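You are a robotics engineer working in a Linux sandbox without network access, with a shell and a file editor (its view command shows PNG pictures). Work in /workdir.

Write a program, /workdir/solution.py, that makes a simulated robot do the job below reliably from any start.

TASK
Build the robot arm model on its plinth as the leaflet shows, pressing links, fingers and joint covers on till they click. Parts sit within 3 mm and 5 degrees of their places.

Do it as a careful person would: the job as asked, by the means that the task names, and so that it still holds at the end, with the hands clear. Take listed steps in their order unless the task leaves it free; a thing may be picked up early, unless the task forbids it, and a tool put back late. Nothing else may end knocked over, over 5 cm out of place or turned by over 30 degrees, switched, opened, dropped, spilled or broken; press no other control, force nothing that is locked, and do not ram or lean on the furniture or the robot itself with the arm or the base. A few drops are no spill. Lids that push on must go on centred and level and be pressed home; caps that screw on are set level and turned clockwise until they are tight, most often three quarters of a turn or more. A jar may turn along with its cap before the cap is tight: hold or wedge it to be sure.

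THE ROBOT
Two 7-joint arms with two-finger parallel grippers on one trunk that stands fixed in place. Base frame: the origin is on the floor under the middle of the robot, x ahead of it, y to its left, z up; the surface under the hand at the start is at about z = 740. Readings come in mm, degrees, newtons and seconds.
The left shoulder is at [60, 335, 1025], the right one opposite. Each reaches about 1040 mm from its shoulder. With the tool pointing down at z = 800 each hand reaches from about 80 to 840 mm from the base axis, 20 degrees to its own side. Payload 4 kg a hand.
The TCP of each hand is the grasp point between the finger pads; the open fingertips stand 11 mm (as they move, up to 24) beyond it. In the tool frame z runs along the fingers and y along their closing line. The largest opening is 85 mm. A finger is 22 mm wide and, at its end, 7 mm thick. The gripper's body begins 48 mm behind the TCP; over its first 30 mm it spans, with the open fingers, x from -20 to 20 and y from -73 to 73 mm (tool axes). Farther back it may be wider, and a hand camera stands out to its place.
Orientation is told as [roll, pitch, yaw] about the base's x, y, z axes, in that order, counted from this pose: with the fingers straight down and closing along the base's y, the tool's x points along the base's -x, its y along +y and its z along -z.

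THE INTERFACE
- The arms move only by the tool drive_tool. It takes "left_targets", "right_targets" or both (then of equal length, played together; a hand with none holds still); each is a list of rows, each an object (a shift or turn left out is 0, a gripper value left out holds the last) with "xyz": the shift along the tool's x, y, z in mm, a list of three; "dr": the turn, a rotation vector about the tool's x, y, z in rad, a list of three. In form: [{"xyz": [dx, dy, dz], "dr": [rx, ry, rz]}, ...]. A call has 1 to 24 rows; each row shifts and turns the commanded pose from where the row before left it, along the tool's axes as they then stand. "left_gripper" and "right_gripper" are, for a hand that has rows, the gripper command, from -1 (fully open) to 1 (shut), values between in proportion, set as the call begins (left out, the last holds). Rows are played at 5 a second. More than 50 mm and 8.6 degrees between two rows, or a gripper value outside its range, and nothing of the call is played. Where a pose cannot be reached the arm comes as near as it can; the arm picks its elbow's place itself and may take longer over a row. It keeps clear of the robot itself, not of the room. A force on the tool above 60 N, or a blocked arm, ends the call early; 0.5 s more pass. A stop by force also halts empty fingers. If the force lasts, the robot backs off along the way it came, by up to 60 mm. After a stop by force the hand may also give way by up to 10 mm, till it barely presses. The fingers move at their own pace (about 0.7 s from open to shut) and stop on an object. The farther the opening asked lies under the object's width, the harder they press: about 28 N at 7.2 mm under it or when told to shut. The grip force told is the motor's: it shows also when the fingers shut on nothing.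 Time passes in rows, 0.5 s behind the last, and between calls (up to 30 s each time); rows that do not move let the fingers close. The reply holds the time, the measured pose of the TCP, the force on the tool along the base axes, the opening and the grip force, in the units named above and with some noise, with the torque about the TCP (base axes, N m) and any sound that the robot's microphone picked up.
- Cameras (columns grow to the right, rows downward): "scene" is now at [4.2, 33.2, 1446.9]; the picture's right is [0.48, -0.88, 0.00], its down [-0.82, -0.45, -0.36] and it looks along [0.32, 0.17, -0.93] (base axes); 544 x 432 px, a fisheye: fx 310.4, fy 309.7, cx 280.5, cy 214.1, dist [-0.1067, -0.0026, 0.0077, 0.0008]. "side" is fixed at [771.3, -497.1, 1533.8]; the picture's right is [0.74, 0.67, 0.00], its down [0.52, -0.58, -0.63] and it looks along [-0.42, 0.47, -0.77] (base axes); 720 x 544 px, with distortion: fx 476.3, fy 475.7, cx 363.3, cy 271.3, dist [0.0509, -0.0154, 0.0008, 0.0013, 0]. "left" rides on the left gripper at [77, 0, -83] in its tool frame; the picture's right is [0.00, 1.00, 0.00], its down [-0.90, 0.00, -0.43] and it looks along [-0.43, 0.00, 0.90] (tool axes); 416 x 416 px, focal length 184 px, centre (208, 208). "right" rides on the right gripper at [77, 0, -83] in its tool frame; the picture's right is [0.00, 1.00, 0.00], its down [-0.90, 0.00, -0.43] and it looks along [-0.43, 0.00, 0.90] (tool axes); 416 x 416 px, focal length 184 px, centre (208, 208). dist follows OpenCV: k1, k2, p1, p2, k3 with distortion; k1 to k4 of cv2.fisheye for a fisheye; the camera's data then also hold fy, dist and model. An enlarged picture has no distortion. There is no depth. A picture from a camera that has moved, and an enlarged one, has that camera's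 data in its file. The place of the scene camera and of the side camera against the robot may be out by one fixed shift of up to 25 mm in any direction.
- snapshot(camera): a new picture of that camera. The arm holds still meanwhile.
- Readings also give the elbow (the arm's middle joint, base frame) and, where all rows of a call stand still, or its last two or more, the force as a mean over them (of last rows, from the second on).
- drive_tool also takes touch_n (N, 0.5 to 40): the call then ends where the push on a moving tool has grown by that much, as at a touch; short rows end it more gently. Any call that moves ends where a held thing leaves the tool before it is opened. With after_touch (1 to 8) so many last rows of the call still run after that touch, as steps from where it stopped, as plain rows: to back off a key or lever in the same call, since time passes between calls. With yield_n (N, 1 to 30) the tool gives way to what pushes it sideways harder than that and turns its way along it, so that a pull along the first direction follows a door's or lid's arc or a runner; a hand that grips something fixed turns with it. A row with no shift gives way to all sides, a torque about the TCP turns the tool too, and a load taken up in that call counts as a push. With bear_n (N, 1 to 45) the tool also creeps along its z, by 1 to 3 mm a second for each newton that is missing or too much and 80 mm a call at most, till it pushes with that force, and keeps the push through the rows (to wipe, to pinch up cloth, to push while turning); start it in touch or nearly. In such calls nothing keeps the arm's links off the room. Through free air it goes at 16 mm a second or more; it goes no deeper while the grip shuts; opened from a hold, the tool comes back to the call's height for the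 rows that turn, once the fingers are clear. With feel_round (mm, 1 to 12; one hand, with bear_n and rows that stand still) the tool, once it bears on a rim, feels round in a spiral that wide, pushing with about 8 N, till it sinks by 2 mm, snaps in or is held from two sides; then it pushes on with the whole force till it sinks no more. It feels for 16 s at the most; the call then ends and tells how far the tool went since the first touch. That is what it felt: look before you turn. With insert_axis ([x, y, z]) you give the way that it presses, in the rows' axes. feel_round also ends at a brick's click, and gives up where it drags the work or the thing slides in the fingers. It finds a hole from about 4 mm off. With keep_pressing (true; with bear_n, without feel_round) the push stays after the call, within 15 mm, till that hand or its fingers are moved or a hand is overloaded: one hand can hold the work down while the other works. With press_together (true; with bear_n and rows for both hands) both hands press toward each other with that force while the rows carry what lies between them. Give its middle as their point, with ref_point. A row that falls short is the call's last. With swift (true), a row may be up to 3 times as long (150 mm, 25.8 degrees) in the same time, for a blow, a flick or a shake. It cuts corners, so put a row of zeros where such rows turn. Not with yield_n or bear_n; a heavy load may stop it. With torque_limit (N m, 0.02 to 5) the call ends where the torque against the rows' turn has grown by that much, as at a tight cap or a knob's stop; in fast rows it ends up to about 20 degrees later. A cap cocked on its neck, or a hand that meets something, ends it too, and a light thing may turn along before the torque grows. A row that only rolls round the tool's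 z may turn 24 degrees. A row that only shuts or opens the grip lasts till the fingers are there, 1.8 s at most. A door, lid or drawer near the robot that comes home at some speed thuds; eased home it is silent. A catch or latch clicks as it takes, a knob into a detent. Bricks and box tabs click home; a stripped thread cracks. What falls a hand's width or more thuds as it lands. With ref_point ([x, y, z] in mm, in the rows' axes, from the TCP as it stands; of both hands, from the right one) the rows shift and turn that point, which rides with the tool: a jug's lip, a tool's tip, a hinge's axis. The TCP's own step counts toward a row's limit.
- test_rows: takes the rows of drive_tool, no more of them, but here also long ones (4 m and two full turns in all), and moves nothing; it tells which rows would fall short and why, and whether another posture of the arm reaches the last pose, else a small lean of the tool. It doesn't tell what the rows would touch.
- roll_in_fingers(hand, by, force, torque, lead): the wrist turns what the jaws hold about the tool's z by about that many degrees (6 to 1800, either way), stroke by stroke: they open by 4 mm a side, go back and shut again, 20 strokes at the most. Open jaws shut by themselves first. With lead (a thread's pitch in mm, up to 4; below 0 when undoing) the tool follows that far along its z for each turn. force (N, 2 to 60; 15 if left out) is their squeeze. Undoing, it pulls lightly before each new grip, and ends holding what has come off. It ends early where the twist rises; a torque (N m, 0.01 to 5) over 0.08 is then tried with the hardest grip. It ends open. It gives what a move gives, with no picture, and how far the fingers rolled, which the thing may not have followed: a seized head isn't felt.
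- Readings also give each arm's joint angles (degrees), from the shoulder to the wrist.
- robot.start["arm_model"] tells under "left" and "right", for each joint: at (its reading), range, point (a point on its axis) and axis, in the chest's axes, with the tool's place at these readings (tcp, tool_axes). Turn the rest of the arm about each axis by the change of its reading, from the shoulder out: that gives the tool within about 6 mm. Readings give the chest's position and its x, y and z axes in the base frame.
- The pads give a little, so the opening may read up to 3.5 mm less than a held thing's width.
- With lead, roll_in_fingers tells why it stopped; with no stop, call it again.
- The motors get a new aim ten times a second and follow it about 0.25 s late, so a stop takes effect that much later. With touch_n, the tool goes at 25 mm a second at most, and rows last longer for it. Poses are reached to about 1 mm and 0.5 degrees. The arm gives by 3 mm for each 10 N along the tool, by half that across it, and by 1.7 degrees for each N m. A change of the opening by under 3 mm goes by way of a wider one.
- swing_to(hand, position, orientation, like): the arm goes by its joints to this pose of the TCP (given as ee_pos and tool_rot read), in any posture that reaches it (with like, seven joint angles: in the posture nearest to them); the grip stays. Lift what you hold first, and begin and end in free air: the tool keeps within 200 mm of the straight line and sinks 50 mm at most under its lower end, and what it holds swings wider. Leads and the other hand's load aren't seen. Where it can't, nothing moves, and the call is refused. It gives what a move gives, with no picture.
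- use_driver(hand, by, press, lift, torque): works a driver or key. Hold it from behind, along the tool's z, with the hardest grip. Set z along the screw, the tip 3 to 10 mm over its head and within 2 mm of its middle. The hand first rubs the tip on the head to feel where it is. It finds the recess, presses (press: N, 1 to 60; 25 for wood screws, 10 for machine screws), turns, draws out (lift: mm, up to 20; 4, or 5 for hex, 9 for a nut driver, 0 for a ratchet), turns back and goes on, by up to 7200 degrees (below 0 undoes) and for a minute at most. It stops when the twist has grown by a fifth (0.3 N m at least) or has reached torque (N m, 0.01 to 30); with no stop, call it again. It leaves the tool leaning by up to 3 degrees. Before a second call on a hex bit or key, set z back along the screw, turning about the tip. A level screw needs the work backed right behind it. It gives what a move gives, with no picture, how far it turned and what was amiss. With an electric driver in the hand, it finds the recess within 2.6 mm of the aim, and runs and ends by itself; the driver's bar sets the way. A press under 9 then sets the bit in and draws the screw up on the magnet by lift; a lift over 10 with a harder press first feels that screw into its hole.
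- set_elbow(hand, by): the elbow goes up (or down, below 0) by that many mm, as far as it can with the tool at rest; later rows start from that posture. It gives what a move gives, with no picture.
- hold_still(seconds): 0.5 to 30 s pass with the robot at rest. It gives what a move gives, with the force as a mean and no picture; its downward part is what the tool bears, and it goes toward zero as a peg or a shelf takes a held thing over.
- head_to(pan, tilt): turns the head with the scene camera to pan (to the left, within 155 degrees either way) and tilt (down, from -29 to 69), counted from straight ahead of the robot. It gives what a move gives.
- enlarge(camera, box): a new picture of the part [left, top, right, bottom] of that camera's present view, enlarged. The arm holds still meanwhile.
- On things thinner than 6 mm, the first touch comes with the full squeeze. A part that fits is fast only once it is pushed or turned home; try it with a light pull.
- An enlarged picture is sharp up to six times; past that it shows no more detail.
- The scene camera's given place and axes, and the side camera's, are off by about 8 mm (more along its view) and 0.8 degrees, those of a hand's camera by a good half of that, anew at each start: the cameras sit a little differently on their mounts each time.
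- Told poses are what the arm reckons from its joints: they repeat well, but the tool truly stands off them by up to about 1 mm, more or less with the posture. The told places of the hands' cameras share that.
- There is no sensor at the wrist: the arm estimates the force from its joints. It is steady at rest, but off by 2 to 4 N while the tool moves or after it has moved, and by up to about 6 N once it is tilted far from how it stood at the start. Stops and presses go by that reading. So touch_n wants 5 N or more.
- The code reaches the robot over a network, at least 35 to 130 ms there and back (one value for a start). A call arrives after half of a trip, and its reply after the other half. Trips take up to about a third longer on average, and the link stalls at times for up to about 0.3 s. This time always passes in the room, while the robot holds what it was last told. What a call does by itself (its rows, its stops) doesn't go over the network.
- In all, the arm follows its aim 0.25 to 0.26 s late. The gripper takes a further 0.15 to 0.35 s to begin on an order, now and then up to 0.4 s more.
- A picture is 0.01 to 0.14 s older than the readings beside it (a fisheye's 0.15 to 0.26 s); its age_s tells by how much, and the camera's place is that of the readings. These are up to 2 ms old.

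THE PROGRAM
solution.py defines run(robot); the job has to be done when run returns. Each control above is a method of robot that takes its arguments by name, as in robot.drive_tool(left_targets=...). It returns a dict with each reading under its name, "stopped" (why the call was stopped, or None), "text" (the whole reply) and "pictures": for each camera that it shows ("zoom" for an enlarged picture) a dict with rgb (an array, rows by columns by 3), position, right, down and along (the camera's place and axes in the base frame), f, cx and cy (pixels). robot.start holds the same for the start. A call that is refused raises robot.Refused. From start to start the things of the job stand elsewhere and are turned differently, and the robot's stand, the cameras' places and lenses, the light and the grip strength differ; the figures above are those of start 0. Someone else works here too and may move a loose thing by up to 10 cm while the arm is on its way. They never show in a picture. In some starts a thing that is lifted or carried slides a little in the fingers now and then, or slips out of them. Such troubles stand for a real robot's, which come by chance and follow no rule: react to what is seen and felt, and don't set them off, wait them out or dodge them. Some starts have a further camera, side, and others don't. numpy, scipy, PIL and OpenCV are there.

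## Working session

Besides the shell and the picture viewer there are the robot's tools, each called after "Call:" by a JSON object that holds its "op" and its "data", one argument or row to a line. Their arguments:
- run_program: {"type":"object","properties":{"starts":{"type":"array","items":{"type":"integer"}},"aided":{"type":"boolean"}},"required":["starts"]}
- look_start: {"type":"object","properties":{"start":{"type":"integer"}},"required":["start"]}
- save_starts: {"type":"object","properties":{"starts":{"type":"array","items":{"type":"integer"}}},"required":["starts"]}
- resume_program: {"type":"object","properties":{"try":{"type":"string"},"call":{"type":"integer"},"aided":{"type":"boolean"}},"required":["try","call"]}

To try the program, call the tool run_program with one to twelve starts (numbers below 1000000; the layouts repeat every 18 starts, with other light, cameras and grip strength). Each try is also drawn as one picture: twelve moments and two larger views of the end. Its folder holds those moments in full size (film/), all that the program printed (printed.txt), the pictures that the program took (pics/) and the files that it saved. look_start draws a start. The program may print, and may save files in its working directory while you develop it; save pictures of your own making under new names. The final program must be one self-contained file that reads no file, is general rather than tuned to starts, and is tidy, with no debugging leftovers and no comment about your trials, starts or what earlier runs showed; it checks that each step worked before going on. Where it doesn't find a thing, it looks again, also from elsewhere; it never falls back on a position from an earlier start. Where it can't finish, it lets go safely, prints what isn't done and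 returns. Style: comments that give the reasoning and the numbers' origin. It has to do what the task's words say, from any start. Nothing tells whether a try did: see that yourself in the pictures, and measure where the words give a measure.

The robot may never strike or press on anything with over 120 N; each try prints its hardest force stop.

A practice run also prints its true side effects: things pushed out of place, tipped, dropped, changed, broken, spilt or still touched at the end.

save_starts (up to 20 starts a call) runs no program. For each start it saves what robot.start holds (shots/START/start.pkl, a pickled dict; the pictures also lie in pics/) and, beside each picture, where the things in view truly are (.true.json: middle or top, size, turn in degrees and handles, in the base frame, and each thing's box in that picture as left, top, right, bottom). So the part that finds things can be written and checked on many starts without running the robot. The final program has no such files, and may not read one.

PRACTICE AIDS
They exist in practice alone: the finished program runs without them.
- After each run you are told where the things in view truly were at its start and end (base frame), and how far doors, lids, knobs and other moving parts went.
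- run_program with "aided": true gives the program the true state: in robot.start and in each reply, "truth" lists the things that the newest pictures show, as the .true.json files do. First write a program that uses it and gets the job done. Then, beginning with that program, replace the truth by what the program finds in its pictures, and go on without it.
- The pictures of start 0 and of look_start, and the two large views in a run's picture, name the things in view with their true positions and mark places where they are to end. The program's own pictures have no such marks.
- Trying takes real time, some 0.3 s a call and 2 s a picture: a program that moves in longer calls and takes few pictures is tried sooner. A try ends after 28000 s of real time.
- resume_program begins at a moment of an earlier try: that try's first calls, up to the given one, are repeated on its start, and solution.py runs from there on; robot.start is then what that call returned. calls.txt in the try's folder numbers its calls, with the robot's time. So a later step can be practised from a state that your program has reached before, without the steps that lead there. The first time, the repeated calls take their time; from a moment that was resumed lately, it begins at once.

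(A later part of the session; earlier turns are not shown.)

Call:
{"op": "run_program", "data": {
  "starts": [54,55,56,57,58,59,60,61,62,63,64,65]
}}

```text
start 54: the program ran to its end; ended at 995 s after 588 calls; force stops 0; side effects: none; picture: runs/030_start54/film.png
truly, at the start (base frame, mm): model plinth middle [476.0, 7.0, 753.0], turned -89.0 degrees; shoulder post middle [599.0, -57.0, 755.0], turned 15.0 degrees; upper arm link middle [349.0, 302.0, 753.0], turned -47.0 degrees; forearm link middle [330.0, 85.0, 752.0], turned -136.0 degrees; gripper body middle [302.0, -147.0, 751.0], turned 51.0 degrees; gripper finger middle [690.0, -250.0, 746.0], turned -21.0 degrees; gripper finger middle [346.0, -299.0, 746.0], turned -86.0 degrees; large joint cover middle [250.0, -321.0, 746.0], turned 21.0 degrees; medium joint cover middle [457.0, -121.0, 746.0], turned 99.0 degrees; small joint cover middle [481.0, -234.0, 746.0], turned -62.0 degrees; robot model leaflet middle [765.0, 7.0, 873.0], turned -92.0 degrees; orange t-shirt middle [453.0, -516.0, 756.0], its own corners (two of the hem, then the upper outer ends) [[313.0, -607.0, 742.0], [425.0, -479.0, 741.0], [474.0, -484.0, 745.0], [256.0, -537.0, 749.0]], the middle of its top edge [442.0, -410.0, 743.0], 33% lying open
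truly, at the end (base frame, mm): model plinth middle [500.0, 69.0, 753.0], turned -172.0 degrees; shoulder post middle [521.0, 52.0, 795.0], turned -172.0 degrees; upper arm link middle [533.0, 74.0, 862.0], turned -172.0 degrees; forearm link middle [498.0, 86.0, 918.0], turned -172.0 degrees; gripper body middle [441.0, 91.0, 916.0], turned -172.0 degrees; gripper finger middle [423.0, 97.0, 877.0], turned -172.0 degrees; gripper finger middle [457.0, 101.0, 877.0], turned -172.0 degrees; large joint cover middle [517.0, 79.0, 817.0], turned -173.0 degrees; medium joint cover middle [549.0, 101.0, 909.0], turned 22.0 degrees; small joint cover middle [439.0, 100.0, 930.0], turned -168.0 degrees; orange t-shirt middle [453.0, -516.0, 756.0], its own corners (two of the hem, then the upper outer ends) [[313.0, -607.0, 742.0], [425.0, -479.0, 741.0], [474.0, -484.0, 745.0], [256.0, -537.0, 749.0]], the middle of its top edge [442.0, -410.0, 743.0], 33% lying open
The model is built.

start 55: the program ran to its end; ended at 987 s after 647 calls; force stops 0; side effects: none; picture: runs/030_start55/film.png
truly, at the start (base frame, mm): model plinth middle [545.0, 97.0, 753.0], turned -144.0 degrees; shoulder post middle [352.0, 45.0, 755.0], turned -103.0 degrees; upper arm link middle [451.0, 333.0, 753.0], turned 135.0 degrees; forearm link middle [603.0, 377.0, 752.0], turned -77.0 degrees; gripper body middle [444.0, -94.0, 751.0], turned -165.0 degrees; gripper finger middle [620.0, -180.0, 746.0], turned -99.0 degrees; gripper finger middle [375.0, -99.0, 746.0], turned 156.0 degrees; large joint cover middle [303.0, -154.0, 746.0], turned -119.0 degrees; medium joint cover middle [409.0, 204.0, 746.0], turned -33.0 degrees; small joint cover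 middle [508.0, -200.0, 746.0], turned 164.0 degrees; robot model leaflet middle [800.0, 23.0, 873.0], turned -90.0 degrees; orange t-shirt middle [503.0, -416.0, 756.0], its own corners (two of the hem, then the upper outer ends) [[363.0, -507.0, 742.0], [474.0, -379.0, 741.0], [524.0, -384.0, 745.0], [306.0, -437.0, 749.0]], the middle of its top edge [492.0, -310.0, 743.0], 33% lying open
truly, at the end (base frame, mm): model plinth middle [541.0, 30.0, 753.0], turned -180.0 degrees; shoulder post middle [559.0, 11.0, 795.0], turned -180.0 degrees; upper arm link middle [574.0, 31.0, 862.0], turned -180.0 degrees; forearm link middle [541.0, 47.0, 918.0], turned -180.0 degrees; gripper body middle [485.0, 60.0, 915.0], turned -180.0 degrees; gripper finger middle [468.0, 68.0, 877.0], turned -180.0 degrees; gripper finger middle [502.0, 68.0, 877.0], turned -180.0 degrees; large joint cover middle [559.0, 38.0, 817.0], turned -1.0 degrees; medium joint cover middle [594.0, 55.0, 909.0], turned -179.0 degrees; small joint cover middle [485.0, 69.0, 929.0], turned 1.0 degrees; orange t-shirt middle [503.0, -416.0, 756.0], its own corners (two of the hem, then the upper outer ends) [[363.0, -507.0, 742.0], [474.0, -379.0, 741.0], [524.0, -384.0, 745.0], [306.0, -437.0, 749.0]], the middle of its top edge [492.0, -310.0, 743.0], 33% lying open
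The model is built.

start 56: the program ran to its end; ended at 2021 s after 1187 calls; force stops 0; side effects: none; picture: runs/030_start56/film.png
truly, at the start (base frame, mm): model plinth middle [422.0, -190.0, 753.0], turned -13.0 degrees; shoulder post middle [366.0, 27.0, 755.0], turned -58.0 degrees; upper arm link middle [354.0, 208.0, 753.0], turned 105.0 degrees; forearm link middle [549.0, 48.0, 752.0], turned -82.0 degrees; gripper body middle [284.0, -123.0, 751.0], turned -179.0 degrees; gripper finger middle [493.0, -320.0, 746.0], turned -3.0 degrees; gripper finger middle [524.0, -59.0, 746.0], turned 97.0 degrees; large joint cover middle [611.0, -354.0, 746.0], turned 173.0 degrees; medium joint cover middle [552.0, -220.0, 746.0], turned -100.0 degrees; small joint cover middle [450.0, -77.0, 746.0], turned -59.0 degrees; orange t-shirt middle [453.0, -616.0, 756.0], its own corners (two of the hem, then the upper outer ends) [[313.0, -707.0, 742.0], [425.0, -579.0, 741.0], [474.0, -584.0, 745.0], [256.0, -637.0, 749.0]], the middle of its top edge [442.0, -510.0, 743.0], 33% lying open; robot model leaflet middle [769.0, -88.0, 873.0], turned -85.0 degrees
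truly, at the end (base frame, mm): model plinth middle [502.0, -27.0, 753.0], turned -177.0 degrees; shoulder post middle [521.0, -46.0, 795.0], turned -177.0 degrees; upper arm link middle [556.0, 171.0, 756.0], turned 138.0 degrees; forearm link middle [492.0, 152.0, 762.0], turned 137.0 degrees; gripper body middle [284.0, -123.0, 751.0], turned -179.0 degrees; gripper finger middle [493.0, -320.0, 746.0], turned -3.0 degrees; gripper finger middle [596.0, -150.0, 746.0], turned 97.0 degrees; large joint cover middle [611.0, -354.0, 746.0], turned 173.0 degrees; medium joint cover middle [552.0, -220.0, 746.0], turned -100.0 degrees; small joint cover middle [395.0, 125.0, 746.0], turned -59.0 degrees; orange t-shirt middle [453.0, -616.0, 756.0], its own corners (two of the hem, then the upper outer ends) [[313.0, -707.0, 742.0], [425.0, -579.0, 741.0], [474.0, -584.0, 745.0], [256.0, -637.0, 749.0]], the middle of its top edge [442.0, -510.0, 743.0], 33% lying open
Not done: forearm, gripper body, inner finger, outer finger, small cover, medium cover, large cover

start 57: the program ran to its end; ended at 1257 s after 739 calls; force stops 0; side effects: none; picture: runs/030_start57/film.png
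truly, at the start (base frame, mm): model plinth middle [404.0, 156.0, 753.0], turned -7.0 degrees; shoulder post middle [554.0, 282.0, 755.0], turned 106.0 degrees; upper arm link middle [402.0, 315.0, 753.0], turned -108.0 degrees; forearm link middle [589.0, 115.0, 752.0], turned -23.0 degrees; gripper body middle [331.0, -24.0, 751.0], turned 166.0 degrees; gripper finger middle [687.0, -317.0, 746.0], turned 57.0 degrees; gripper finger middle [601.0, -21.0, 746.0], turned -161.0 degrees; large joint cover middle [448.0, -150.0, 746.0], turned 110.0 degrees; medium joint cover middle [532.0, -213.0, 746.0], turned -158.0 degrees; small joint cover middle [451.0, -364.0, 746.0], turned 112.0 degrees; robot model leaflet middle [809.0, 39.0, 873.0], turned -96.0 degrees
truly, at the end (base frame, mm): model plinth middle [520.0, -11.0, 753.0], turned 180.0 degrees; shoulder post middle [539.0, -30.0, 795.0], turned 180.0 degrees; upper arm link middle [554.0, -10.0, 862.0], turned 180.0 degrees; forearm link middle [521.0, 6.0, 917.0], turned -180.0 degrees; gripper body middle [465.0, 20.0, 914.0], turned -180.0 degrees; gripper finger middle [449.0, 28.0, 875.0], turned -180.0 degrees; gripper finger middle [483.0, 28.0, 876.0], turned -180.0 degrees; large joint cover middle [539.0, -2.0, 817.0], turned 4.0 degrees; medium joint cover middle [573.0, 14.0, 909.0], turned -1.0 degrees; small joint cover middle [465.0, 29.0, 928.0], turned 5.0 degrees; orange t-shirt middle [503.0, -566.0, 756.0], its own corners (two of the hem, then the upper outer ends) [[363.0, -657.0, 742.0], [474.0, -529.0, 741.0], [523.0, -534.0, 745.0], [305.0, -587.0, 749.0]], the middle of its top edge [492.0, -460.0, 743.0], 33% lying open
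The model is built.

start 58: the program ran to its end; ended at 1185 s after 715 calls; force stops 0; side effects: none; picture: runs/030_start58/film.png
truly, at the start (base frame, mm): model plinth middle [675.0, 89.0, 753.0], turned -35.0 degrees; shoulder post middle [731.0, 231.0, 755.0], turned 33.0 degrees; upper arm link middle [349.0, 223.0, 753.0], turned 144.0 degrees; forearm link middle [594.0, 325.0, 752.0], turned -172.0 degrees; gripper body middle [599.0, -42.0, 751.0], turned -132.0 degrees; gripper finger middle [907.0, 11.0, 746.0], turned -40.0 degrees; gripper finger middle [786.0, -281.0, 746.0], turned 154.0 degrees; large joint cover middle [508.0, 203.0, 746.0], turned -101.0 degrees; medium joint cover middle [689.0, -75.0, 746.0], turned 68.0 degrees; small joint cover middle [933.0, -83.0, 746.0], turned -24.0 degrees
truly, at the end (base frame, mm): model plinth middle [540.0, 70.0, 753.0], turned -180.0 degrees; shoulder post middle [558.0, 51.0, 795.0], turned -180.0 degrees; upper arm link middle [573.0, 71.0, 861.0], turned -180.0 degrees; forearm link middle [541.0, 87.0, 918.0], turned -180.0 degrees; gripper body middle [485.0, 101.0, 916.0], turned -180.0 degrees; gripper finger middle [502.0, 109.0, 878.0], turned -180.0 degrees; gripper finger middle [468.0, 109.0, 878.0], turned -180.0 degrees; large joint cover middle [558.0, 78.0, 817.0], turned -9.0 degrees; medium joint cover middle [593.0, 95.0, 909.0], turned 175.0 degrees; small joint cover middle [485.0, 110.0, 931.0], turned 180.0 degrees
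The model is built.

start 59: the program ran to its end; ended at 1015 s after 642 calls; force stops 0; side effects: none; picture: runs/030_start59/film.png
truly, at the start (base frame, mm): model plinth middle [539.0, 63.0, 753.0], turned 164.0 degrees; shoulder post middle [392.0, -70.0, 755.0], turned -107.0 degrees; upper arm link middle [407.0, 208.0, 753.0], turned 93.0 degrees; forearm link middle [563.0, 268.0, 752.0], turned 129.0 degrees; gripper body middle [550.0, -146.0, 751.0], turned 42.0 degrees; gripper finger middle [287.0, -28.0, 746.0], turned -129.0 degrees; gripper finger middle [338.0, -218.0, 746.0], turned -16.0 degrees; large joint cover middle [369.0, -374.0, 746.0], turned 59.0 degrees; medium joint cover middle [462.0, -224.0, 746.0], turned -162.0 degrees; small joint cover middle [257.0, -99.0, 746.0], turned -166.0 degrees; robot model leaflet middle [757.0, 30.0, 873.0], turned -89.0 degrees; orange t-shirt middle [453.0, -516.0, 756.0], its own corners (two of the hem, then the upper outer ends) [[313.0, -607.0, 742.0], [425.0, -479.0, 741.0], [474.0, -484.0, 745.0], [256.0, -537.0, 749.0]], the middle of its top edge [442.0, -410.0, 743.0], 33% lying open
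truly, at the end (base frame, mm): model plinth middle [502.0, -31.0, 753.0], turned 180.0 degrees; shoulder post middle [520.0, -50.0, 795.0], turned 180.0 degrees; upper arm link middle [535.0, -30.0, 862.0], turned 180.0 degrees; forearm link middle [503.0, -14.0, 918.0], turned 180.0 degrees; gripper body middle [447.0, 0.0, 915.0], turned 180.0 degrees; gripper finger middle [464.0, 8.0, 877.0], turned 180.0 degrees; gripper finger middle [430.0, 8.0, 877.0], turned 180.0 degrees; large joint cover middle [520.0, -23.0, 817.0], turned 176.0 degrees; medium joint cover middle [555.0, -6.0, 909.0], turned -1.0 degrees; small joint cover middle [447.0, 9.0, 930.0], turned -1.0 degrees; orange t-shirt middle [453.0, -516.0, 756.0], its own corners (two of the hem, then the upper outer ends) [[313.0, -607.0, 742.0], [425.0, -479.0, 741.0], [474.0, -484.0, 745.0], [256.0, -537.0, 749.0]], the middle of its top edge [442.0, -410.0, 743.0], 33% lying open
The model is built.

start 60: the program ran to its end; ended at 1377 s after 818 calls; force stops 0; side effects: none; picture: runs/030_start60/film.png
truly, at the start (base frame, mm): model plinth middle [462.0, 119.0, 753.0], turned 30.0 degrees; shoulder post middle [288.0, 94.0, 755.0], turned -128.0 degrees; upper arm link middle [340.0, 305.0, 753.0], turned 13.0 degrees; forearm link middle [532.0, 295.0, 752.0], turned 86.0 degrees; gripper body middle [274.0, -55.0, 751.0], turned 110.0 degrees; gripper finger middle [386.0, -149.0, 746.0], turned -136.0 degrees; gripper finger middle [394.0, -285.0, 746.0], turned 143.0 degrees; large joint cover middle [529.0, -99.0, 746.0], turned 9.0 degrees; medium joint cover middle [623.0, -99.0, 746.0], turned -135.0 degrees; small joint cover middle [590.0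, -192.0, 746.0], turned -45.0 degrees; robot model leaflet middle [768.0, 112.0, 873.0], turned -90.0 degrees
truly, at the end (base frame, mm): model plinth middle [520.0, 10.0, 753.0], turned 180.0 degrees; shoulder post middle [538.0, -9.0, 795.0], turned 180.0 degrees; upper arm link middle [554.0, 11.0, 862.0], turned 180.0 degrees; forearm link middle [521.0, 27.0, 918.0], turned 180.0 degrees; gripper body middle [465.0, 41.0, 915.0], turned 180.0 degrees; gripper finger middle [482.0, 49.0, 877.0], turned 180.0 degrees; gripper finger middle [448.0, 49.0, 877.0], turned 180.0 degrees; large joint cover middle [538.0, 18.0, 817.0], turned -5.0 degrees; medium joint cover middle [573.0, 35.0, 909.0], turned 0.0 degrees; small joint cover middle [465.0, 50.0, 930.0], turned -178.0 degrees; orange t-shirt middle [453.0, -516.0, 756.0], its own corners (two of the hem, then the upper outer ends) [[313.0, -607.0, 742.0], [425.0, -479.0, 741.0], [474.0, -484.0, 745.0], [256.0, -537.0, 749.0]], the middle of its top edge [442.0, -410.0, 743.0], 33% lying open
The model is built.

start 61: the program ran to its end; ended at 1277 s after 744 calls; force stops 0; side effects: none; picture: runs/030_start61/film.png
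truly, at the start (base frame, mm): model plinth middle [545.0, -38.0, 753.0], turned -99.0 degrees; shoulder post middle [391.0, 17.0, 755.0], turned -59.0 degrees; upper arm link middle [416.0, 211.0, 753.0], turned 138.0 degrees; forearm link middle [644.0, 104.0, 752.0], turned -180.0 degrees; gripper body middle [362.0, -93.0, 751.0], turned -94.0 degrees; gripper finger middle [458.0, -428.0, 746.0], turned -48.0 degrees; gripper finger middle [433.0, -164.0, 746.0], turned -179.0 degrees; large joint cover middle [497.0, -249.0, 746.0], turned 151.0 degrees; medium joint cover middle [695.0, -31.0, 746.0], turned -122.0 degrees; small joint cover middle [683.0, -289.0, 746.0], turned -157.0 degrees; robot model leaflet middle [858.0, -46.0, 873.0], turned -94.0 degrees
truly, at the end (base frame, mm): model plinth middle [520.0, -50.0, 753.0], turned -180.0 degrees; shoulder post middle [538.0, -69.0, 795.0], turned -180.0 degrees; upper arm link middle [553.0, -49.0, 862.0], turned -180.0 degrees; forearm link middle [521.0, -33.0, 918.0], turned -180.0 degrees; gripper body middle [465.0, -20.0, 916.0], turned -180.0 degrees; gripper finger middle [447.0, -12.0, 878.0], turned -180.0 degrees; gripper finger middle [481.0, -12.0, 878.0], turned -180.0 degrees; large joint cover middle [538.0, -42.0, 817.0], turned 1.0 degrees; medium joint cover middle [573.0, -25.0, 909.0], turned 1.0 degrees; small joint cover middle [465.0, -11.0, 931.0], turned -2.0 degrees; orange t-shirt middle [553.0, -616.0, 756.0], its own corners (two of the hem, then the upper outer ends) [[413.0, -707.0, 742.0], [524.0, -579.0, 741.0], [573.0, -584.0, 745.0], [355.0, -637.0, 749.0]], the middle of its top edge [542.0, -510.0, 743.0], 33% lying open
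The model is built.

start 62: the program ran to its end; ended at 1108 s after 645 calls; force stops 0; side effects: none; picture: runs/030_start62/film.png
truly, at the start (base frame, mm): model plinth middle [636.0, -1.0, 753.0], turned 146.0 degrees; shoulder post middle [389.0, -86.0, 755.0], turned -55.0 degrees; upper arm link middle [431.0, 335.0, 753.0], turned -110.0 degrees; forearm link middle [615.0, 214.0, 752.0], turned 119.0 degrees; gripper body middle [623.0, -182.0, 751.0], turned 71.0 degrees; gripper finger middle [591.0, -290.0, 746.0], turned 167.0 degrees; gripper finger middle [429.0, -361.0, 746.0], turned 23.0 degrees; large joint cover middle [412.0, -247.0, 746.0], turned 94.0 degrees; medium joint cover middle [501.0, -4.0, 746.0], turned 78.0 degrees; small joint cover middle [408.0, -173.0, 746.0], turned -70.0 degrees; orange t-shirt middle [553.0, -516.0, 756.0], its own corners (two of the hem, then the upper outer ends) [[413.0, -607.0, 742.0], [525.0, -479.0, 741.0], [574.0, -484.0, 745.0], [356.0, -537.0, 749.0]], the middle of its top edge [542.0, -410.0, 743.0], 33% lying open; robot model leaflet middle [867.0, 128.0, 873.0], turned -91.0 degrees
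truly, at the end (base frame, mm): model plinth middle [520.0, 10.0, 753.0], turned 180.0 degrees; shoulder post middle [538.0, -10.0, 795.0], turned 180.0 degrees; upper arm link middle [553.0, 10.0, 862.0], turned 180.0 degrees; forearm link middle [520.0, 27.0, 918.0], turned 180.0 degrees; gripper body middle [464.0, 40.0, 915.0], turned 180.0 degrees; gripper finger middle [481.0, 48.0, 877.0], turned 180.0 degrees; gripper finger middle [447.0, 48.0, 877.0], turned 180.0 degrees; large joint cover middle [538.0, 17.0, 817.0], turned 27.0 degrees; medium joint cover middle [572.0, 34.0, 909.0], turned 172.0 degrees; small joint cover middle [464.0, 50.0, 930.0], turned -175.0 degrees; orange t-shirt middle [553.0, -516.0, 756.0], its own corners (two of the hem, then the upper outer ends) [[413.0, -607.0, 742.0], [525.0, -479.0, 741.0], [574.0, -484.0, 745.0], [356.0, -537.0, 749.0]], the middle of its top edge [542.0, -410.0, 743.0], 33% lying open
The model is built.

start 63: the program ran to its end; ended at 1108 s after 656 calls; force stops 0; side effects: none; picture: runs/030_start63/film.png
truly, at the start (base frame, mm): model plinth middle [558.0, -155.0, 753.0], turned -88.0 degrees; shoulder post middle [415.0, 25.0, 755.0], turned -136.0 degrees; upper arm link middle [483.0, 283.0, 753.0], turned 33.0 degrees; forearm link middle [720.0, 263.0, 752.0], turned 94.0 degrees; gripper body middle [415.0, -333.0, 751.0], turned -170.0 degrees; gripper finger middle [432.0, -129.0, 746.0], turned -58.0 degrees; gripper finger middle [607.0, 121.0, 746.0], turned -59.0 degrees; large joint cover middle [400.0, -207.0, 746.0], turned 111.0 degrees; medium joint cover middle [717.0, -199.0, 746.0], turned 111.0 degrees; small joint cover middle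 [536.0, -318.0, 746.0], turned 23.0 degrees; orange t-shirt middle [553.0, -516.0, 756.0], its own corners (two of the hem, then the upper outer ends) [[413.0, -607.0, 742.0], [525.0, -479.0, 741.0], [574.0, -484.0, 745.0], [356.0, -537.0, 749.0]], the middle of its top edge [542.0, -410.0, 743.0], 33% lying open; robot model leaflet middle [875.0, -46.0, 873.0], turned -89.0 degrees
truly, at the end (base frame, mm): model plinth middle [580.0, -10.0, 753.0], turned -180.0 degrees; shoulder post middle [598.0, -29.0, 795.0], turned -180.0 degrees; upper arm link middle [613.0, -9.0, 862.0], turned -180.0 degrees; forearm link middle [580.0, 7.0, 918.0], turned -180.0 degrees; gripper body middle [524.0, 21.0, 915.0], turned -180.0 degrees; gripper finger middle [507.0, 28.0, 877.0], turned -180.0 degrees; gripper finger middle [541.0, 29.0, 877.0], turned -180.0 degrees; large joint cover middle [598.0, -2.0, 817.0], turned 5.0 degrees; medium joint cover middle [632.0, 15.0, 909.0], turned 5.0 degrees; small joint cover middle [524.0, 30.0, 930.0], turned 180.0 degrees; orange t-shirt middle [553.0, -516.0, 756.0], its own corners (two of the hem, then the upper outer ends) [[413.0, -607.0, 742.0], [525.0, -479.0, 741.0], [574.0, -484.0, 745.0], [356.0, -537.0, 749.0]], the middle of its top edge [542.0, -410.0, 743.0], 33% lying open
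The model is built.

start 64: the program ran to its end; ended at 1261 s after 782 calls; force stops 0; side effects: none; picture: runs/030_start64/film.png
truly, at the start (base frame, mm): model plinth middle [575.0, -44.0, 753.0], turned -46.0 degrees; shoulder post middle [401.0, 25.0, 755.0], turned 52.0 degrees; upper arm link middle [374.0, 240.0, 753.0], turned 42.0 degrees; forearm link middle [661.0, 143.0, 752.0], turned -159.0 degrees; gripper body middle [325.0, -137.0, 751.0], turned -26.0 degrees; gripper finger middle [653.0, -171.0, 746.0], turned -89.0 degrees; gripper finger middle [568.0, -367.0, 746.0], turned 101.0 degrees; large joint cover middle [565.0, -281.0, 746.0], turned -74.0 degrees; medium joint cover middle [670.0, -274.0, 746.0], turned 48.0 degrees; small joint cover middle [417.0, -232.0, 746.0], turned -84.0 degrees; orange t-shirt middle [503.0, -566.0, 756.0], its own corners (two of the hem, then the upper outer ends) [[363.0, -657.0, 742.0], [475.0, -529.0, 741.0], [524.0, -534.0, 745.0], [306.0, -587.0, 749.0]], the middle of its top edge [492.0, -460.0, 743.0], 33% lying open
truly, at the end (base frame, mm): model plinth middle [540.0, -51.0, 753.0], turned -180.0 degrees; shoulder post middle [558.0, -70.0, 795.0], turned -180.0 degrees; upper arm link middle [573.0, -50.0, 862.0], turned -180.0 degrees; forearm link middle [540.0, -34.0, 918.0], turned -180.0 degrees; gripper body middle [484.0, -20.0, 915.0], turned -180.0 degrees; gripper finger middle [501.0, -12.0, 877.0], turned -180.0 degrees; gripper finger middle [467.0, -13.0, 877.0], turned -180.0 degrees; large joint cover middle [558.0, -43.0, 817.0], turned -2.0 degrees; medium joint cover middle [592.0, -25.0, 909.0], turned 179.0 degrees; small joint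 cover middle [484.0, -11.0, 929.0], turned -154.0 degrees; orange t-shirt middle [503.0, -566.0, 756.0], its own corners (two of the hem, then the upper outer ends) [[363.0, -657.0, 742.0], [475.0, -529.0, 741.0], [524.0, -534.0, 745.0], [306.0, -587.0, 749.0]], the middle of its top edge [492.0, -460.0, 743.0], 33% lying open
The model is built.

start 65: the program ran to its end; ended at 1114 s after 685 calls; force stops 0; side effects: none; picture: runs/030_start65/film.png
truly, at the start (base frame, mm): model plinth middle [415.0, 56.0, 753.0], turned -102.0 degrees; shoulder post middle [339.0, 204.0, 755.0], turned -112.0 degrees; upper arm link middle [297.0, 326.0, 753.0], turned 94.0 degrees; forearm link middle [516.0, 289.0, 752.0], turned -120.0 degrees; gripper body middle [278.0, 46.0, 751.0], turned 50.0 degrees; gripper finger middle [407.0, -136.0, 746.0], turned -113.0 degrees; gripper finger middle [528.0, -105.0, 746.0], turned 50.0 degrees; large joint cover middle [260.0, -109.0, 746.0], turned -177.0 degrees; medium joint cover middle [550.0, 94.0, 746.0], turned 95.0 degrees; small joint cover middle [532.0, -253.0, 746.0], turned -66.0 degrees; robot model leaflet middle [773.0, 114.0, 873.0], turned -92.0 degrees
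truly, at the end (base frame, mm): model plinth middle [520.0, -10.0, 753.0], turned -180.0 degrees; shoulder post middle [538.0, -29.0, 795.0], turned -180.0 degrees; upper arm link middle [553.0, -10.0, 861.0], turned -180.0 degrees; forearm link middle [521.0, 7.0, 918.0], turned -180.0 degrees; gripper body middle [465.0, 20.0, 916.0], turned -180.0 degrees; gripper finger middle [482.0, 28.0, 878.0], turned -180.0 degrees; gripper finger middle [448.0, 28.0, 878.0], turned -180.0 degrees; large joint cover middle [538.0, -3.0, 817.0], turned 1.0 degrees; medium joint cover middle [573.0, 15.0, 908.0], turned 19.0 degrees; small joint cover middle [465.0, 29.0, 930.0], turned -175.0 degrees; orange t-shirt middle [453.0, -466.0, 756.0], its own corners (two of the hem, then the upper outer ends) [[313.0, -557.0, 742.0], [424.0, -429.0, 741.0], [474.0, -434.0, 745.0], [256.0, -487.0, 749.0]], the middle of its top edge [442.0, -360.0, 743.0], 33% lying open
The model is built.
```

```bash
cd /workdir; for r in runs/030_*; do echo "== $r"; grep "^TROUBLE\|^CRASH\|REFUSED\|^SHOVE" $r/log.txt | cut -c1-110 | uniq -c | head -8; done
```

```text
== runs/030_start54
== runs/030_start55
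      1 TROUBLE 2 left arm: stopped (left hand): the held thing left the tool; the commanded pose is now the measured 
== runs/030_start56
      1 TROUBLE 2 left arm: stopped in row 4 (left hand): the held thing left the tool; the commanded pose is now the 
      1 TROUBLE 2 the forearm slipped out of the fingers
     16 TROUBLE 2 the fingers met something on the way down to the forearm
== runs/030_start57
      1 TROUBLE 0 the fingers met something on the way down to the forearm
== runs/030_start58
      1 TROUBLE 4 left arm: stopped (left hand): the held thing left the tool; the commanded pose is now the measured 
== runs/030_start59
      1 TROUBLE 1 left arm: stopped (left hand): the held thing left the tool; the commanded pose is now the measured 
== runs/030_start60
      1 TROUBLE 0 left arm: stopped (left hand): the held thing left the tool; the commanded pose is now the measured 
      1 TROUBLE 3 the fingers met something on the way down to the gripper body
      1 TROUBLE 5 left arm: stopped (left hand): the held thing left the tool; the commanded pose is now the measured 
== runs/030_start61
      1 TROUBLE 2 left arm: stopped (left hand): the held thing left the tool; the commanded pose is now the measured 
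      1 TROUBLE 7 left arm: stopped (left hand): the held thing left the tool; the commanded pose is now the measured 
== runs/030_start62
== runs/030_start63
== runs/030_start64
      1 TROUBLE 1 the upper arm cannot be made out in the fingers
      1 TROUBLE 3 left arm: stopped (left hand): the held thing left the tool; the commanded pose is now the measured 
      1 TROUBLE 7 left arm: stopped (left hand): the held thing left the tool; the commanded pose is now the measured 
== runs/030_start65
      1 TROUBLE 1 right arm: stopped in row 4 (right hand): the held thing left the tool; the commanded pose is now th
```

```bash
cd /workdir; awk '/^STEP upper arm/{p=1} p' runs/030_start56/log.txt | grep -v "swing\|^ROUTE" | cut -c1-175 | sed 's/ q \[[^]]*\]//' | head -120
```

```text
STEP upper arm
   #229 410.3 drive l 1 {'left_gripper': -0.5} [518.4, 28.0, 840.9] [0.4, 73.2, 90.0] F [3.9, -3.5, -0.6] w 63.9 0.1  
LOOK upper arm 22 [354.36 208.09 747.83] 104.7 moved 7.7 
   #235 421.0 drive l 4  [387.4, 230.6, 785.3] [0.1, -15.0, 35.4] F [1.7, -0.2, 0.4] w 63.9 0.2  
   #236 422.6 drive l 2 {'touch_n': 9} [387.6, 230.3, 765.2] [0.1, -15.0, 35.4] F [0.7, -1.7, 1.2] w 63.9 0.0  
   #237 424.5 drive l 1 {'left_gripper': 1.0} [387.7, 230.4, 765.3] [0.1, -15.0, 35.4] F [0.9, -1.9, 1.5] w 48.0 23.3  
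   #238 425.9 drive l 4  [388.1, 230.3, 811.2] [0.1, -15.0, 35.4] F [0.2, -1.7, -4.0] w 48.0 23.4  
   #243 437.0 drive l 2  [449.4, 22.7, 834.9] [55.3, 64.6, 142.5] F [4.5, -3.4, -1.3] w 48.0 22.6  
LOAD upper arm 0.95 [-0.78 -0.81 -0.37] [0.03 0.08 0.04] 
   #246 439.3 drive l 7  [590.6, 22.2, 834.7] [55.4, 64.6, 142.6] F [4.5, -4.2, -2.6] w 48.0 22.9  
LOAD upper arm 0.89 [ 0.36  0.37 -0.05] [-0.06 -0.32 -0.35] 
MODEL 2 0.96 [500.2  -29.42 738.73] [-0.23  0.2 ] 179.84 
   #249 441.2 drive r 1 {'right_gripper': 1.0} [410.2, -464.8, 1060.1] [-0.1, 0.2, -90.0] F [0.7, 1.0, 1.7] w 0.0 14.2  
   #252 447.3 drive r 5  [517.5, -97.3, 814.2] [1.1, 70.3, -89.1] F [0.2, 0.9, 0.4] w 0.0 14.6  
   #253 448.7 drive r 4  [517.8, -93.1, 814.3] [1.1, 70.3, -89.1] F [0.5, 1.3, 0.9] w 0.0 14.5  
   #254 449.9 drive l 3  [519.3, 8.1, 823.3] [54.8, 65.1, 142.1] F [4.0, -5.2, -0.8] w 48.0 22.4  
   #255 451.4 drive l 4  [519.6, -6.7, 823.3] [54.8, 65.1, 142.0] F [3.9, -5.8, -1.3] w 48.0 23.5  
   #256 452.6 drive l 3  [519.6, -6.6, 823.1] [54.8, 65.1, 142.1] F [4.1, -5.6, -1.1] w 48.0 22.9  
   #257 453.8 drive l 3  [520.3, -6.7, 823.1] [55.5, 64.7, 142.3] F [4.2, -3.6, -1.2] w 48.0 22.2  
   #258 455.0 drive l 3  [520.2, -7.0, 823.5] [54.8, 65.0, 142.1] F [3.0, -3.5, -1.0] w 48.0 22.5  
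   #259 457.0 drive l 7  [520.0, -15.7, 823.9] [54.8, 65.0, 142.0] F [4.4, -4.3, -1.9] w 48.0 22.8  
PRESS -5.5 short 5.2 push -0.8 [] side [-0.85  0.19 -5.11]
   #260 458.6 drive l 5  [519.7, -19.8, 823.7] [54.8, 65.0, 142.1] F [4.0, -2.7, -0.9] w 48.0 22.5  
PRESS -1.0 short 1.1 push 0.8 [] side [-0.07  0.39 -1.08]
   #261 459.9 drive l 3  [519.9, -21.0, 824.1] [54.7, 65.0, 142.0] F [3.4, -1.3, 0.0] w 48.0 23.4  
PRESS 0.5 short -0.1 push 2.2 [] side [ 0.67  0.33 -0.03]
   #262 461.1 drive l 3  [520.2, -21.5, 824.0] [54.7, 65.0, 142.0] F [2.7, -0.6, 1.2] w 48.0 22.6  ['heard: snap']
PRESS 2.0 short -0.6 push 2.9 ['snap'] side [0.81 0.01 0.45]
   #263 462.1 drive l 2  [520.2, -21.1, 823.8] [54.7, 65.0, 142.0] F [4.0, -3.1, 0.0] w 48.0 22.2  
   #264 463.3 drive l 1 {'left_gripper': -0.34} [520.2, -21.1, 823.8] [54.7, 65.0, 142.0] F [4.2, -4.4, -0.2] w 57.4 0.2  
   #265 464.5 drive l 3  [522.1, -2.0, 828.3] [54.7, 65.0, 142.1] F [3.9, -5.6, -0.6] w 57.4 0.0  
   #266 465.8 drive r 3  [518.2, -118.1, 814.3] [1.1, 70.3, -89.1] F [-0.4, 0.0, 0.4] w 0.0 14.8  
   #267 467.2 drive l 4  [526.0, 46.6, 840.7] [54.6, 65.0, 142.0] F [2.9, -4.0, -1.8] w 57.4 0.2  
MODEL 1 0.69 [501.06 -30.17 738.38] [1.69 0.62] 179.07 
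HOME upper arm 0.99
STEP forearm
   #272 473.5 drive l 1 {'left_gripper': -0.31} [526.0, 46.6, 840.7] [54.7, 65.0, 142.0] F [1.9, -4.5, 1.3] w 56.4 0.0  
LOOK forearm 22 [519.99 126.2  746.83] -35.7 moved 0.8 
   #277 485.7 drive l 4  [476.0, 147.6, 782.6] [0.0, 0.0, 156.1] F [2.0, 0.6, -1.4] w 56.4 0.1  
   #278 487.2 drive l 2 {'touch_n': 9} [476.3, 147.5, 764.7] [0.0, 0.0, 156.1] F [1.3, -1.4, 0.8] w 56.4 0.1  
   #279 489.2 drive l 1 {'left_gripper': 1.0} [476.4, 147.5, 764.9] [0.0, 0.1, 155.8] F [1.3, -0.7, -0.4] w 39.7 22.8  
   #280 490.6 drive l 4  [475.8, 147.3, 809.7] [-0.1, 0.0, 155.7] F [1.4, -2.7, -1.8] w 39.7 22.8  
   #285 501.7 drive l 2  [548.8, 42.7, 973.4] [-91.5, 10.9, -1.4] F [4.1, -3.9, -1.8] w 39.7 22.8  
LOAD forearm 0.9 [2.54 0.79 0.46] [ 0.2  -5.5  -0.03] 
   #289 504.1 drive l 7  [549.8, 38.7, 841.2] [-91.5, 10.9, -1.4] F [3.9, -6.0, -0.7] w 39.7 22.2  
LOAD forearm 0.9 [ 0.14  0.05 -0.91] [ 0.21 -0.47 -0.13] 
MODEL 4 0.89 [501.57 -31.07 738.39] [1.76 0.77] 179.67 
   #295 510.8 drive r 5  [552.8, -73.4, 908.9] [2.1, 68.1, -88.2] F [0.2, 0.4, 0.6] w 0.0 14.2  
   #296 512.0 drive r 3  [551.7, -73.4, 908.7] [2.1, 68.1, -88.2] F [-0.2, 0.0, 0.8] w 0.0 14.4  
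   #297 513.4 drive r 4  [551.5, -69.5, 908.4] [2.1, 68.1, -88.2] F [-0.3, 0.1, 0.3] w 0.0 14.7  
   #298 514.7 drive l 3  [551.4, 26.5, 908.0] [-92.4, 10.4, -6.7] F [5.3, -4.6, -1.2] w 39.7 23.5  
   #299 516.1 drive l 4  [551.0, 11.3, 909.1] [-92.4, 10.4, -6.6] F [3.8, -6.0, -3.5] w 39.7 23.1  
   #300 518.1 drive l 7  [551.8, 4.7, 909.3] [-92.5, 10.3, -6.6] F [4.7, -1.4, -1.3] w 39.7 22.9  
PRESS -5.0 short 6.5 push 4.5 [] side [-0.03 -0.21 -6.5 ]
   #301 519.5 drive l 4  [552.4, 2.6, 909.7] [-92.5, 10.3, -6.5] F [3.7, 2.6, 0.2] w 39.7 23.1  
PRESS -1.0 short 4.3 push 8.5 [] side [-0.79 -0.66 -4.46]
   #302 521.1 drive l 5 {'touch_n': 12} [550.3, 9.8, 908.8] [-92.9, 10.1, -6.6] F [5.0, -8.0, -3.7] w 40.0 22.4  ['heard: snap']
   #303 522.4 drive r 3  [552.0, -94.5, 909.0] [2.2, 68.1, -88.2] F [0.6, 0.0, 1.2] w 0.0 13.9  
   #304 523.8 drive l 4  [555.3, 41.3, 888.4] [-97.4, 10.2, -3.0] F [5.2, -4.8, -2.4] w 5.9 2.1 stopped in row 4 (left hand): the held thin
TROUBLE 2 left arm: stopped in row 4 (left hand): the held thing left the tool; the commanded pose is now the measured one
   #305 526.8 drive l 2 {'touch_n': 15} [557.0, 100.5, 882.9] [-97.2, 9.9, -2.9] F [4.5, -6.1, -2.2] w 0.0 17.4  ['heard: thud']
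   #306 529.8 drive r 2 {'touch_n': 15} [551.2, -149.4, 931.2] [2.2, 68.1, -88.1] F [-0.3, 0.6, 0.1] w 0.0 14.8  
TROUBLE 2 the forearm slipped out of the fingers
   #313 548.6 drive l 2 {'touch_n': 15} [471.4, 155.3, 868.8] [0.4, 6.1, 150.7] F [1.7, -1.9, 0.2] w 0.0 17.3  
STRAYS green 0 [[568.0, 34.0]]
   #332 577.8 drive l 1 {'left_gripper': -1.0} [506.0, 137.8, 891.7] [0.0, -27.0, -60.3] F [3.1, -1.8, -0.5] w 85.2 0.0  
   #336 583.5 drive l 1 {'left_gripper': -1.0} [627.4, 139.1, 892.4] [0.3, -27.0, -120.3] F [1.7, -3.6, 1.0] w 85.2 0.1  
   #339 587.5 drive l 1 {'left_gripper': -1.0} [613.7, 35.1, 880.0] [0.0, -9.9, 179.7] F [3.1, -1.0, -0.1] w 85.2 0.1  
   #343 597.3 drive l 1 {'left_gripper': -1.0} [569.0, 112.7, 862.9] [-0.4, 45.0, 89.4] F [1.4, -1.6, -0.1] w 85.2 0.0  
IDENT [(0.71, 'forea', 6), (0.71, 'forea', 6), (0.7, 'forea', 6), (0.69, 'forea', 6), (0.67, 'forea', 174)]
EXAMINE [567.82  33.66 751.83] 4 ('forearm', 6, array([555.95,  34.66, 772.83]), 'low', np.float64(22.0), '') 
CARRY forearm left Grip w 33 lean 6 0 tilt 6 0 [555.95  34.66 772.83] -> [545.   100.   747.85]
   #345 601.8 drive l 1 {'left_gripper': -0.16} [569.1, 112.7, 862.9] [-0.5, 45.0, 89.4] F [1.4, -1.7, -0.5] w 49.3 0.1  
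   #347 607.1 drive l 3  [520.5, 61.8, 824.1] [-5.6, 2.3, -32.7] F [1.2, -1.5, 3.4] w 49.3 0.0  
   #348 609.3 drive l 2 {'touch_n': 9} [517.3, 59.2, 788.8] [-5.6, 2.4, -32.7] F [1.5, -1.7, 1.0] w 49.3 0.1  
   #349 611.1 drive l 1 {'left_gripper': 1.0} [517.4, 59.3, 789.0] [-5.6, 2.3, -33.1] F [1.9, 0.2, 0.0] w 33.5 23.2  
   #350 612.5 drive l 4  [520.9, 61.9, 834.4] [-5.7, 2.5, -33.1] F [3.0, -0.3, -2.1] w 33.5 22.7  
   #352 617.0 drive l 3 {'touch_n': 9} [505.4, 123.5, 765.1] [0.3, -0.5, -33.1] F [0.6, -2.5, 0.7] w 33.5 22.2 stopped in row 3 (left hand): th
   #353 618.2 drive l 1 {'left_gripper': -0.16} [505.4, 123.5, 765.1] [0.3, -0.5, -33.1] F [1.2, -3.1, 0.4] w 49.3 0.1  
   #354 619.7 drive l 4  [504.0, 124.1, 835.3] [0.3, -0.6, -33.1] F [1.3, -2.8, 1.6] w 49.3 0.1  
LOOK forearm 130 [546.93  99.33 746.83] 136.9 moved 3.1 
STEP forearm
CARRY forearm left Hold w 37 lean 0 0 tilt 0 0 [546.93  99.33 746.83] -> [545.   125.   746.83]
   #357 622.1 drive l 1 {'left_gripper': -0.25} [503.9, 123.9, 834.8] [0.3, -0.5, -33.1] F [1.1, -3.5, 1.1] w 53.3 0.2  
LOOK forearm 130 [540.62 104.19 746.83] 137.1 moved 8.0 
   #363 635.9 drive l 4  [542.0, 100.9, 782.6] [0.1, 0.0, 148.5] F [2.4, -3.3, -0.4] w 53.3 0.0  
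   #364 637.1 drive l 3  [542.9, 101.8, 782.7] [0.1, 0.0, 148.5] F [2.9, -2.6, 0.4] w 53.3 0.0  
   #365 638.3 drive l 3  [543.2, 100.8, 782.8] [0.1, 0.0, 149.0] F [1.3, -0.6, -0.4] w 53.3 0.0  
   #366 639.5 drive l 3  [541.9, 101.7, 782.9] [-0.3, -0.3, 148.5] F [1.3, -1.9, -0.6] w 53.3 0.1  
   #367 640.7 drive l 3  [542.9, 100.7, 782.8] [0.1, 0.0, 148.5] F [1.8, -3.5, -0.7] w 53.3 0.1  
   #368 642.3 drive l 2 {'touch_n': 9} [542.7, 101.2, 764.6] [0.1, 0.0, 148.5] F [1.9, -2.8, -0.4] w 53.3 0.1  
   #369 644.2 drive l 1 {'left_gripper': 1.0} [542.5, 100.9, 764.7] [0.2, 0.0, 148.5] F [2.1, -3.0, -0.2] w 36.9 22.8  
   #370 645.6 drive l 4  [542.4, 101.6, 810.2] [0.2, -0.1, 148.5] F [1.2, -1.7, -2.0] w 36.9 22.8  
   #372 649.6 drive l 3 {'touch_n': 9} [547.0, 122.0, 764.8] [0.1, 0.0, 148.5] F [2.1, -1.5, 0.1] w 36.9 23.0  
   #373 650.8 drive l 1 {'left_gripper': -0.25} [547.0, 122.0, 764.9] [0.1, 0.0, 148.5] F [1.4, -1.6, 0.7] w 53.3 0.0  
   #374 652.2 drive l 4  [547.3, 122.3, 834.9] [0.1, 0.0, 148.5] F [3.2, -2.1, -0.5] w 53.3 0.1  
LOOK forearm 130 [546.92 125.33 746.83] 136.9 moved 2.3 
   #377 654.9 drive l 1 {'left_gripper': -0.31} [547.0, 122.0, 834.5] [0.1, 0.0, 148.5] F [2.7, -1.3, -0.2] w 56.4 0.1  
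LOOK forearm 130 [549.65 120.95 746.83] 134.6 moved 7.1 
   #383 668.5 drive l 4  [588.8, 92.6, 781.9] [-0.2, -0.1, -33.7] F [0.0, -2.3, 1.2] w 56.4 0.0  
   #384 669.8 drive l 3  [589.1, 92.2, 783.4] [0.1, 0.1, -34.0] F [0.9, -2.6, 1.7] w 56.4 0.0  
   #385 671.0 drive l 3  [589.0, 93.1, 782.2] [0.1, 0.1, -34.0] F [0.2, -3.4, 1.8] w 56.4 0.0  
   #386 672.2 drive l 3  [589.2, 92.3, 782.1] [0.1, 0.1, -34.0] F [2.7, -2.3, 0.3] w 56.4 0.0  
   #387 673.7 drive l 2 {'touch_n': 9} [589.2, 91.6, 775.4] [0.4, 0.0, -34.0] F [0.7, -2.2, 1.0] w 56.4 0.0 stopped in row 2 (left hand): the f
TROUBLE 2 the fingers met something on the way down to the forearm
   #388 676.7 drive l 2 {'touch_n': 15} [589.6, 92.1, 835.7] [0.3, -0.1, -33.9] F [1.9, -2.1, 0.3] w 56.4 0.0  
STRAYS green 0 [[551.0, 120.0]]
   #407 701.3 drive l 1 {'left_gripper': -1.0} [489.4, 223.9, 892.3] [-0.1, -26.9, -60.3] F [1.1, -2.0, 0.5] w 85.2 0.0  
   #411 706.7 drive l 1 {'left_gripper': -1.0} [610.2, 225.5, 891.9] [0.1, -27.2, -120.4] F [1.2, -5.0, 1.2] w 85.2 0.1  
   #414 711.6 drive l 1 {'left_gripper': -1.0} [590.9, 97.8, 880.5] [0.2, -9.9, 149.7] F [2.2, -1.4, 1.8] w 85.2 0.1  
   #418 720.7 drive l 1 {'left_gripper': -1.0} [504.4, 118.3, 880.5] [0.0, -9.9, -0.3] F [2.0, -1.2, -0.8] w 85.2 0.0  
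IDENT [(0.51, 'forea', 9), (0.51, 'forea', 9), (0.49, 'forea', 9), (0.42, 'forea', 171), (0.42, 'forea', 171)]
EXAMINE [550.56 119.68 751.83] 4 ('forearm', 9, array([550.1 , 122.46, 757.75]), 'low', np.float64(0.0), '') 
CARRY forearm left Grip w 37 lean 9 0 tilt 9 0 [550.1  122.46 757.75] -> [520.   150.   747.71]
   #420 725.5 drive l 1 {'left_gripper': -0.25} [504.4, 118.3, 880.5] [0.0, -9.9, -0.3] F [1.6, -1.4, -0.8] w 53.3 0.0  
   #424 736.5 drive l 3  [544.7, 121.9, 806.7] [-1.4, 8.9, 147.3] F [1.7, -1.6, -0.3] w 53.3 0.0  
   #425 738.7 drive l 2 {'touch_n': 9} [549.9, 120.6, 771.9] [-1.4, 8.9, 147.3] F [-0.6, -0.5, 1.0] w 53.3 0.0  
   #426 740.6 drive l 1 {'left_gripper': 1.0} [549.9, 120.5, 772.2] [-1.4, 8.9, 147.3] F [0.1, -0.9, 0.3] w 37.2 22.7  
   #427 742.0 drive l 4  [543.4, 123.0, 817.5] [-1.3, 8.9, 147.3] F [3.1, -1.9, -2.3] w 37.2 23.1  
   #429 745.9 drive l 3 {'touch_n': 9} [521.8, 146.8, 775.8] [0.2, 0.4, 147.3] F [2.2, -3.4, 0.9] w 37.2 22.6 stopped in row 2 (left hand): th
```

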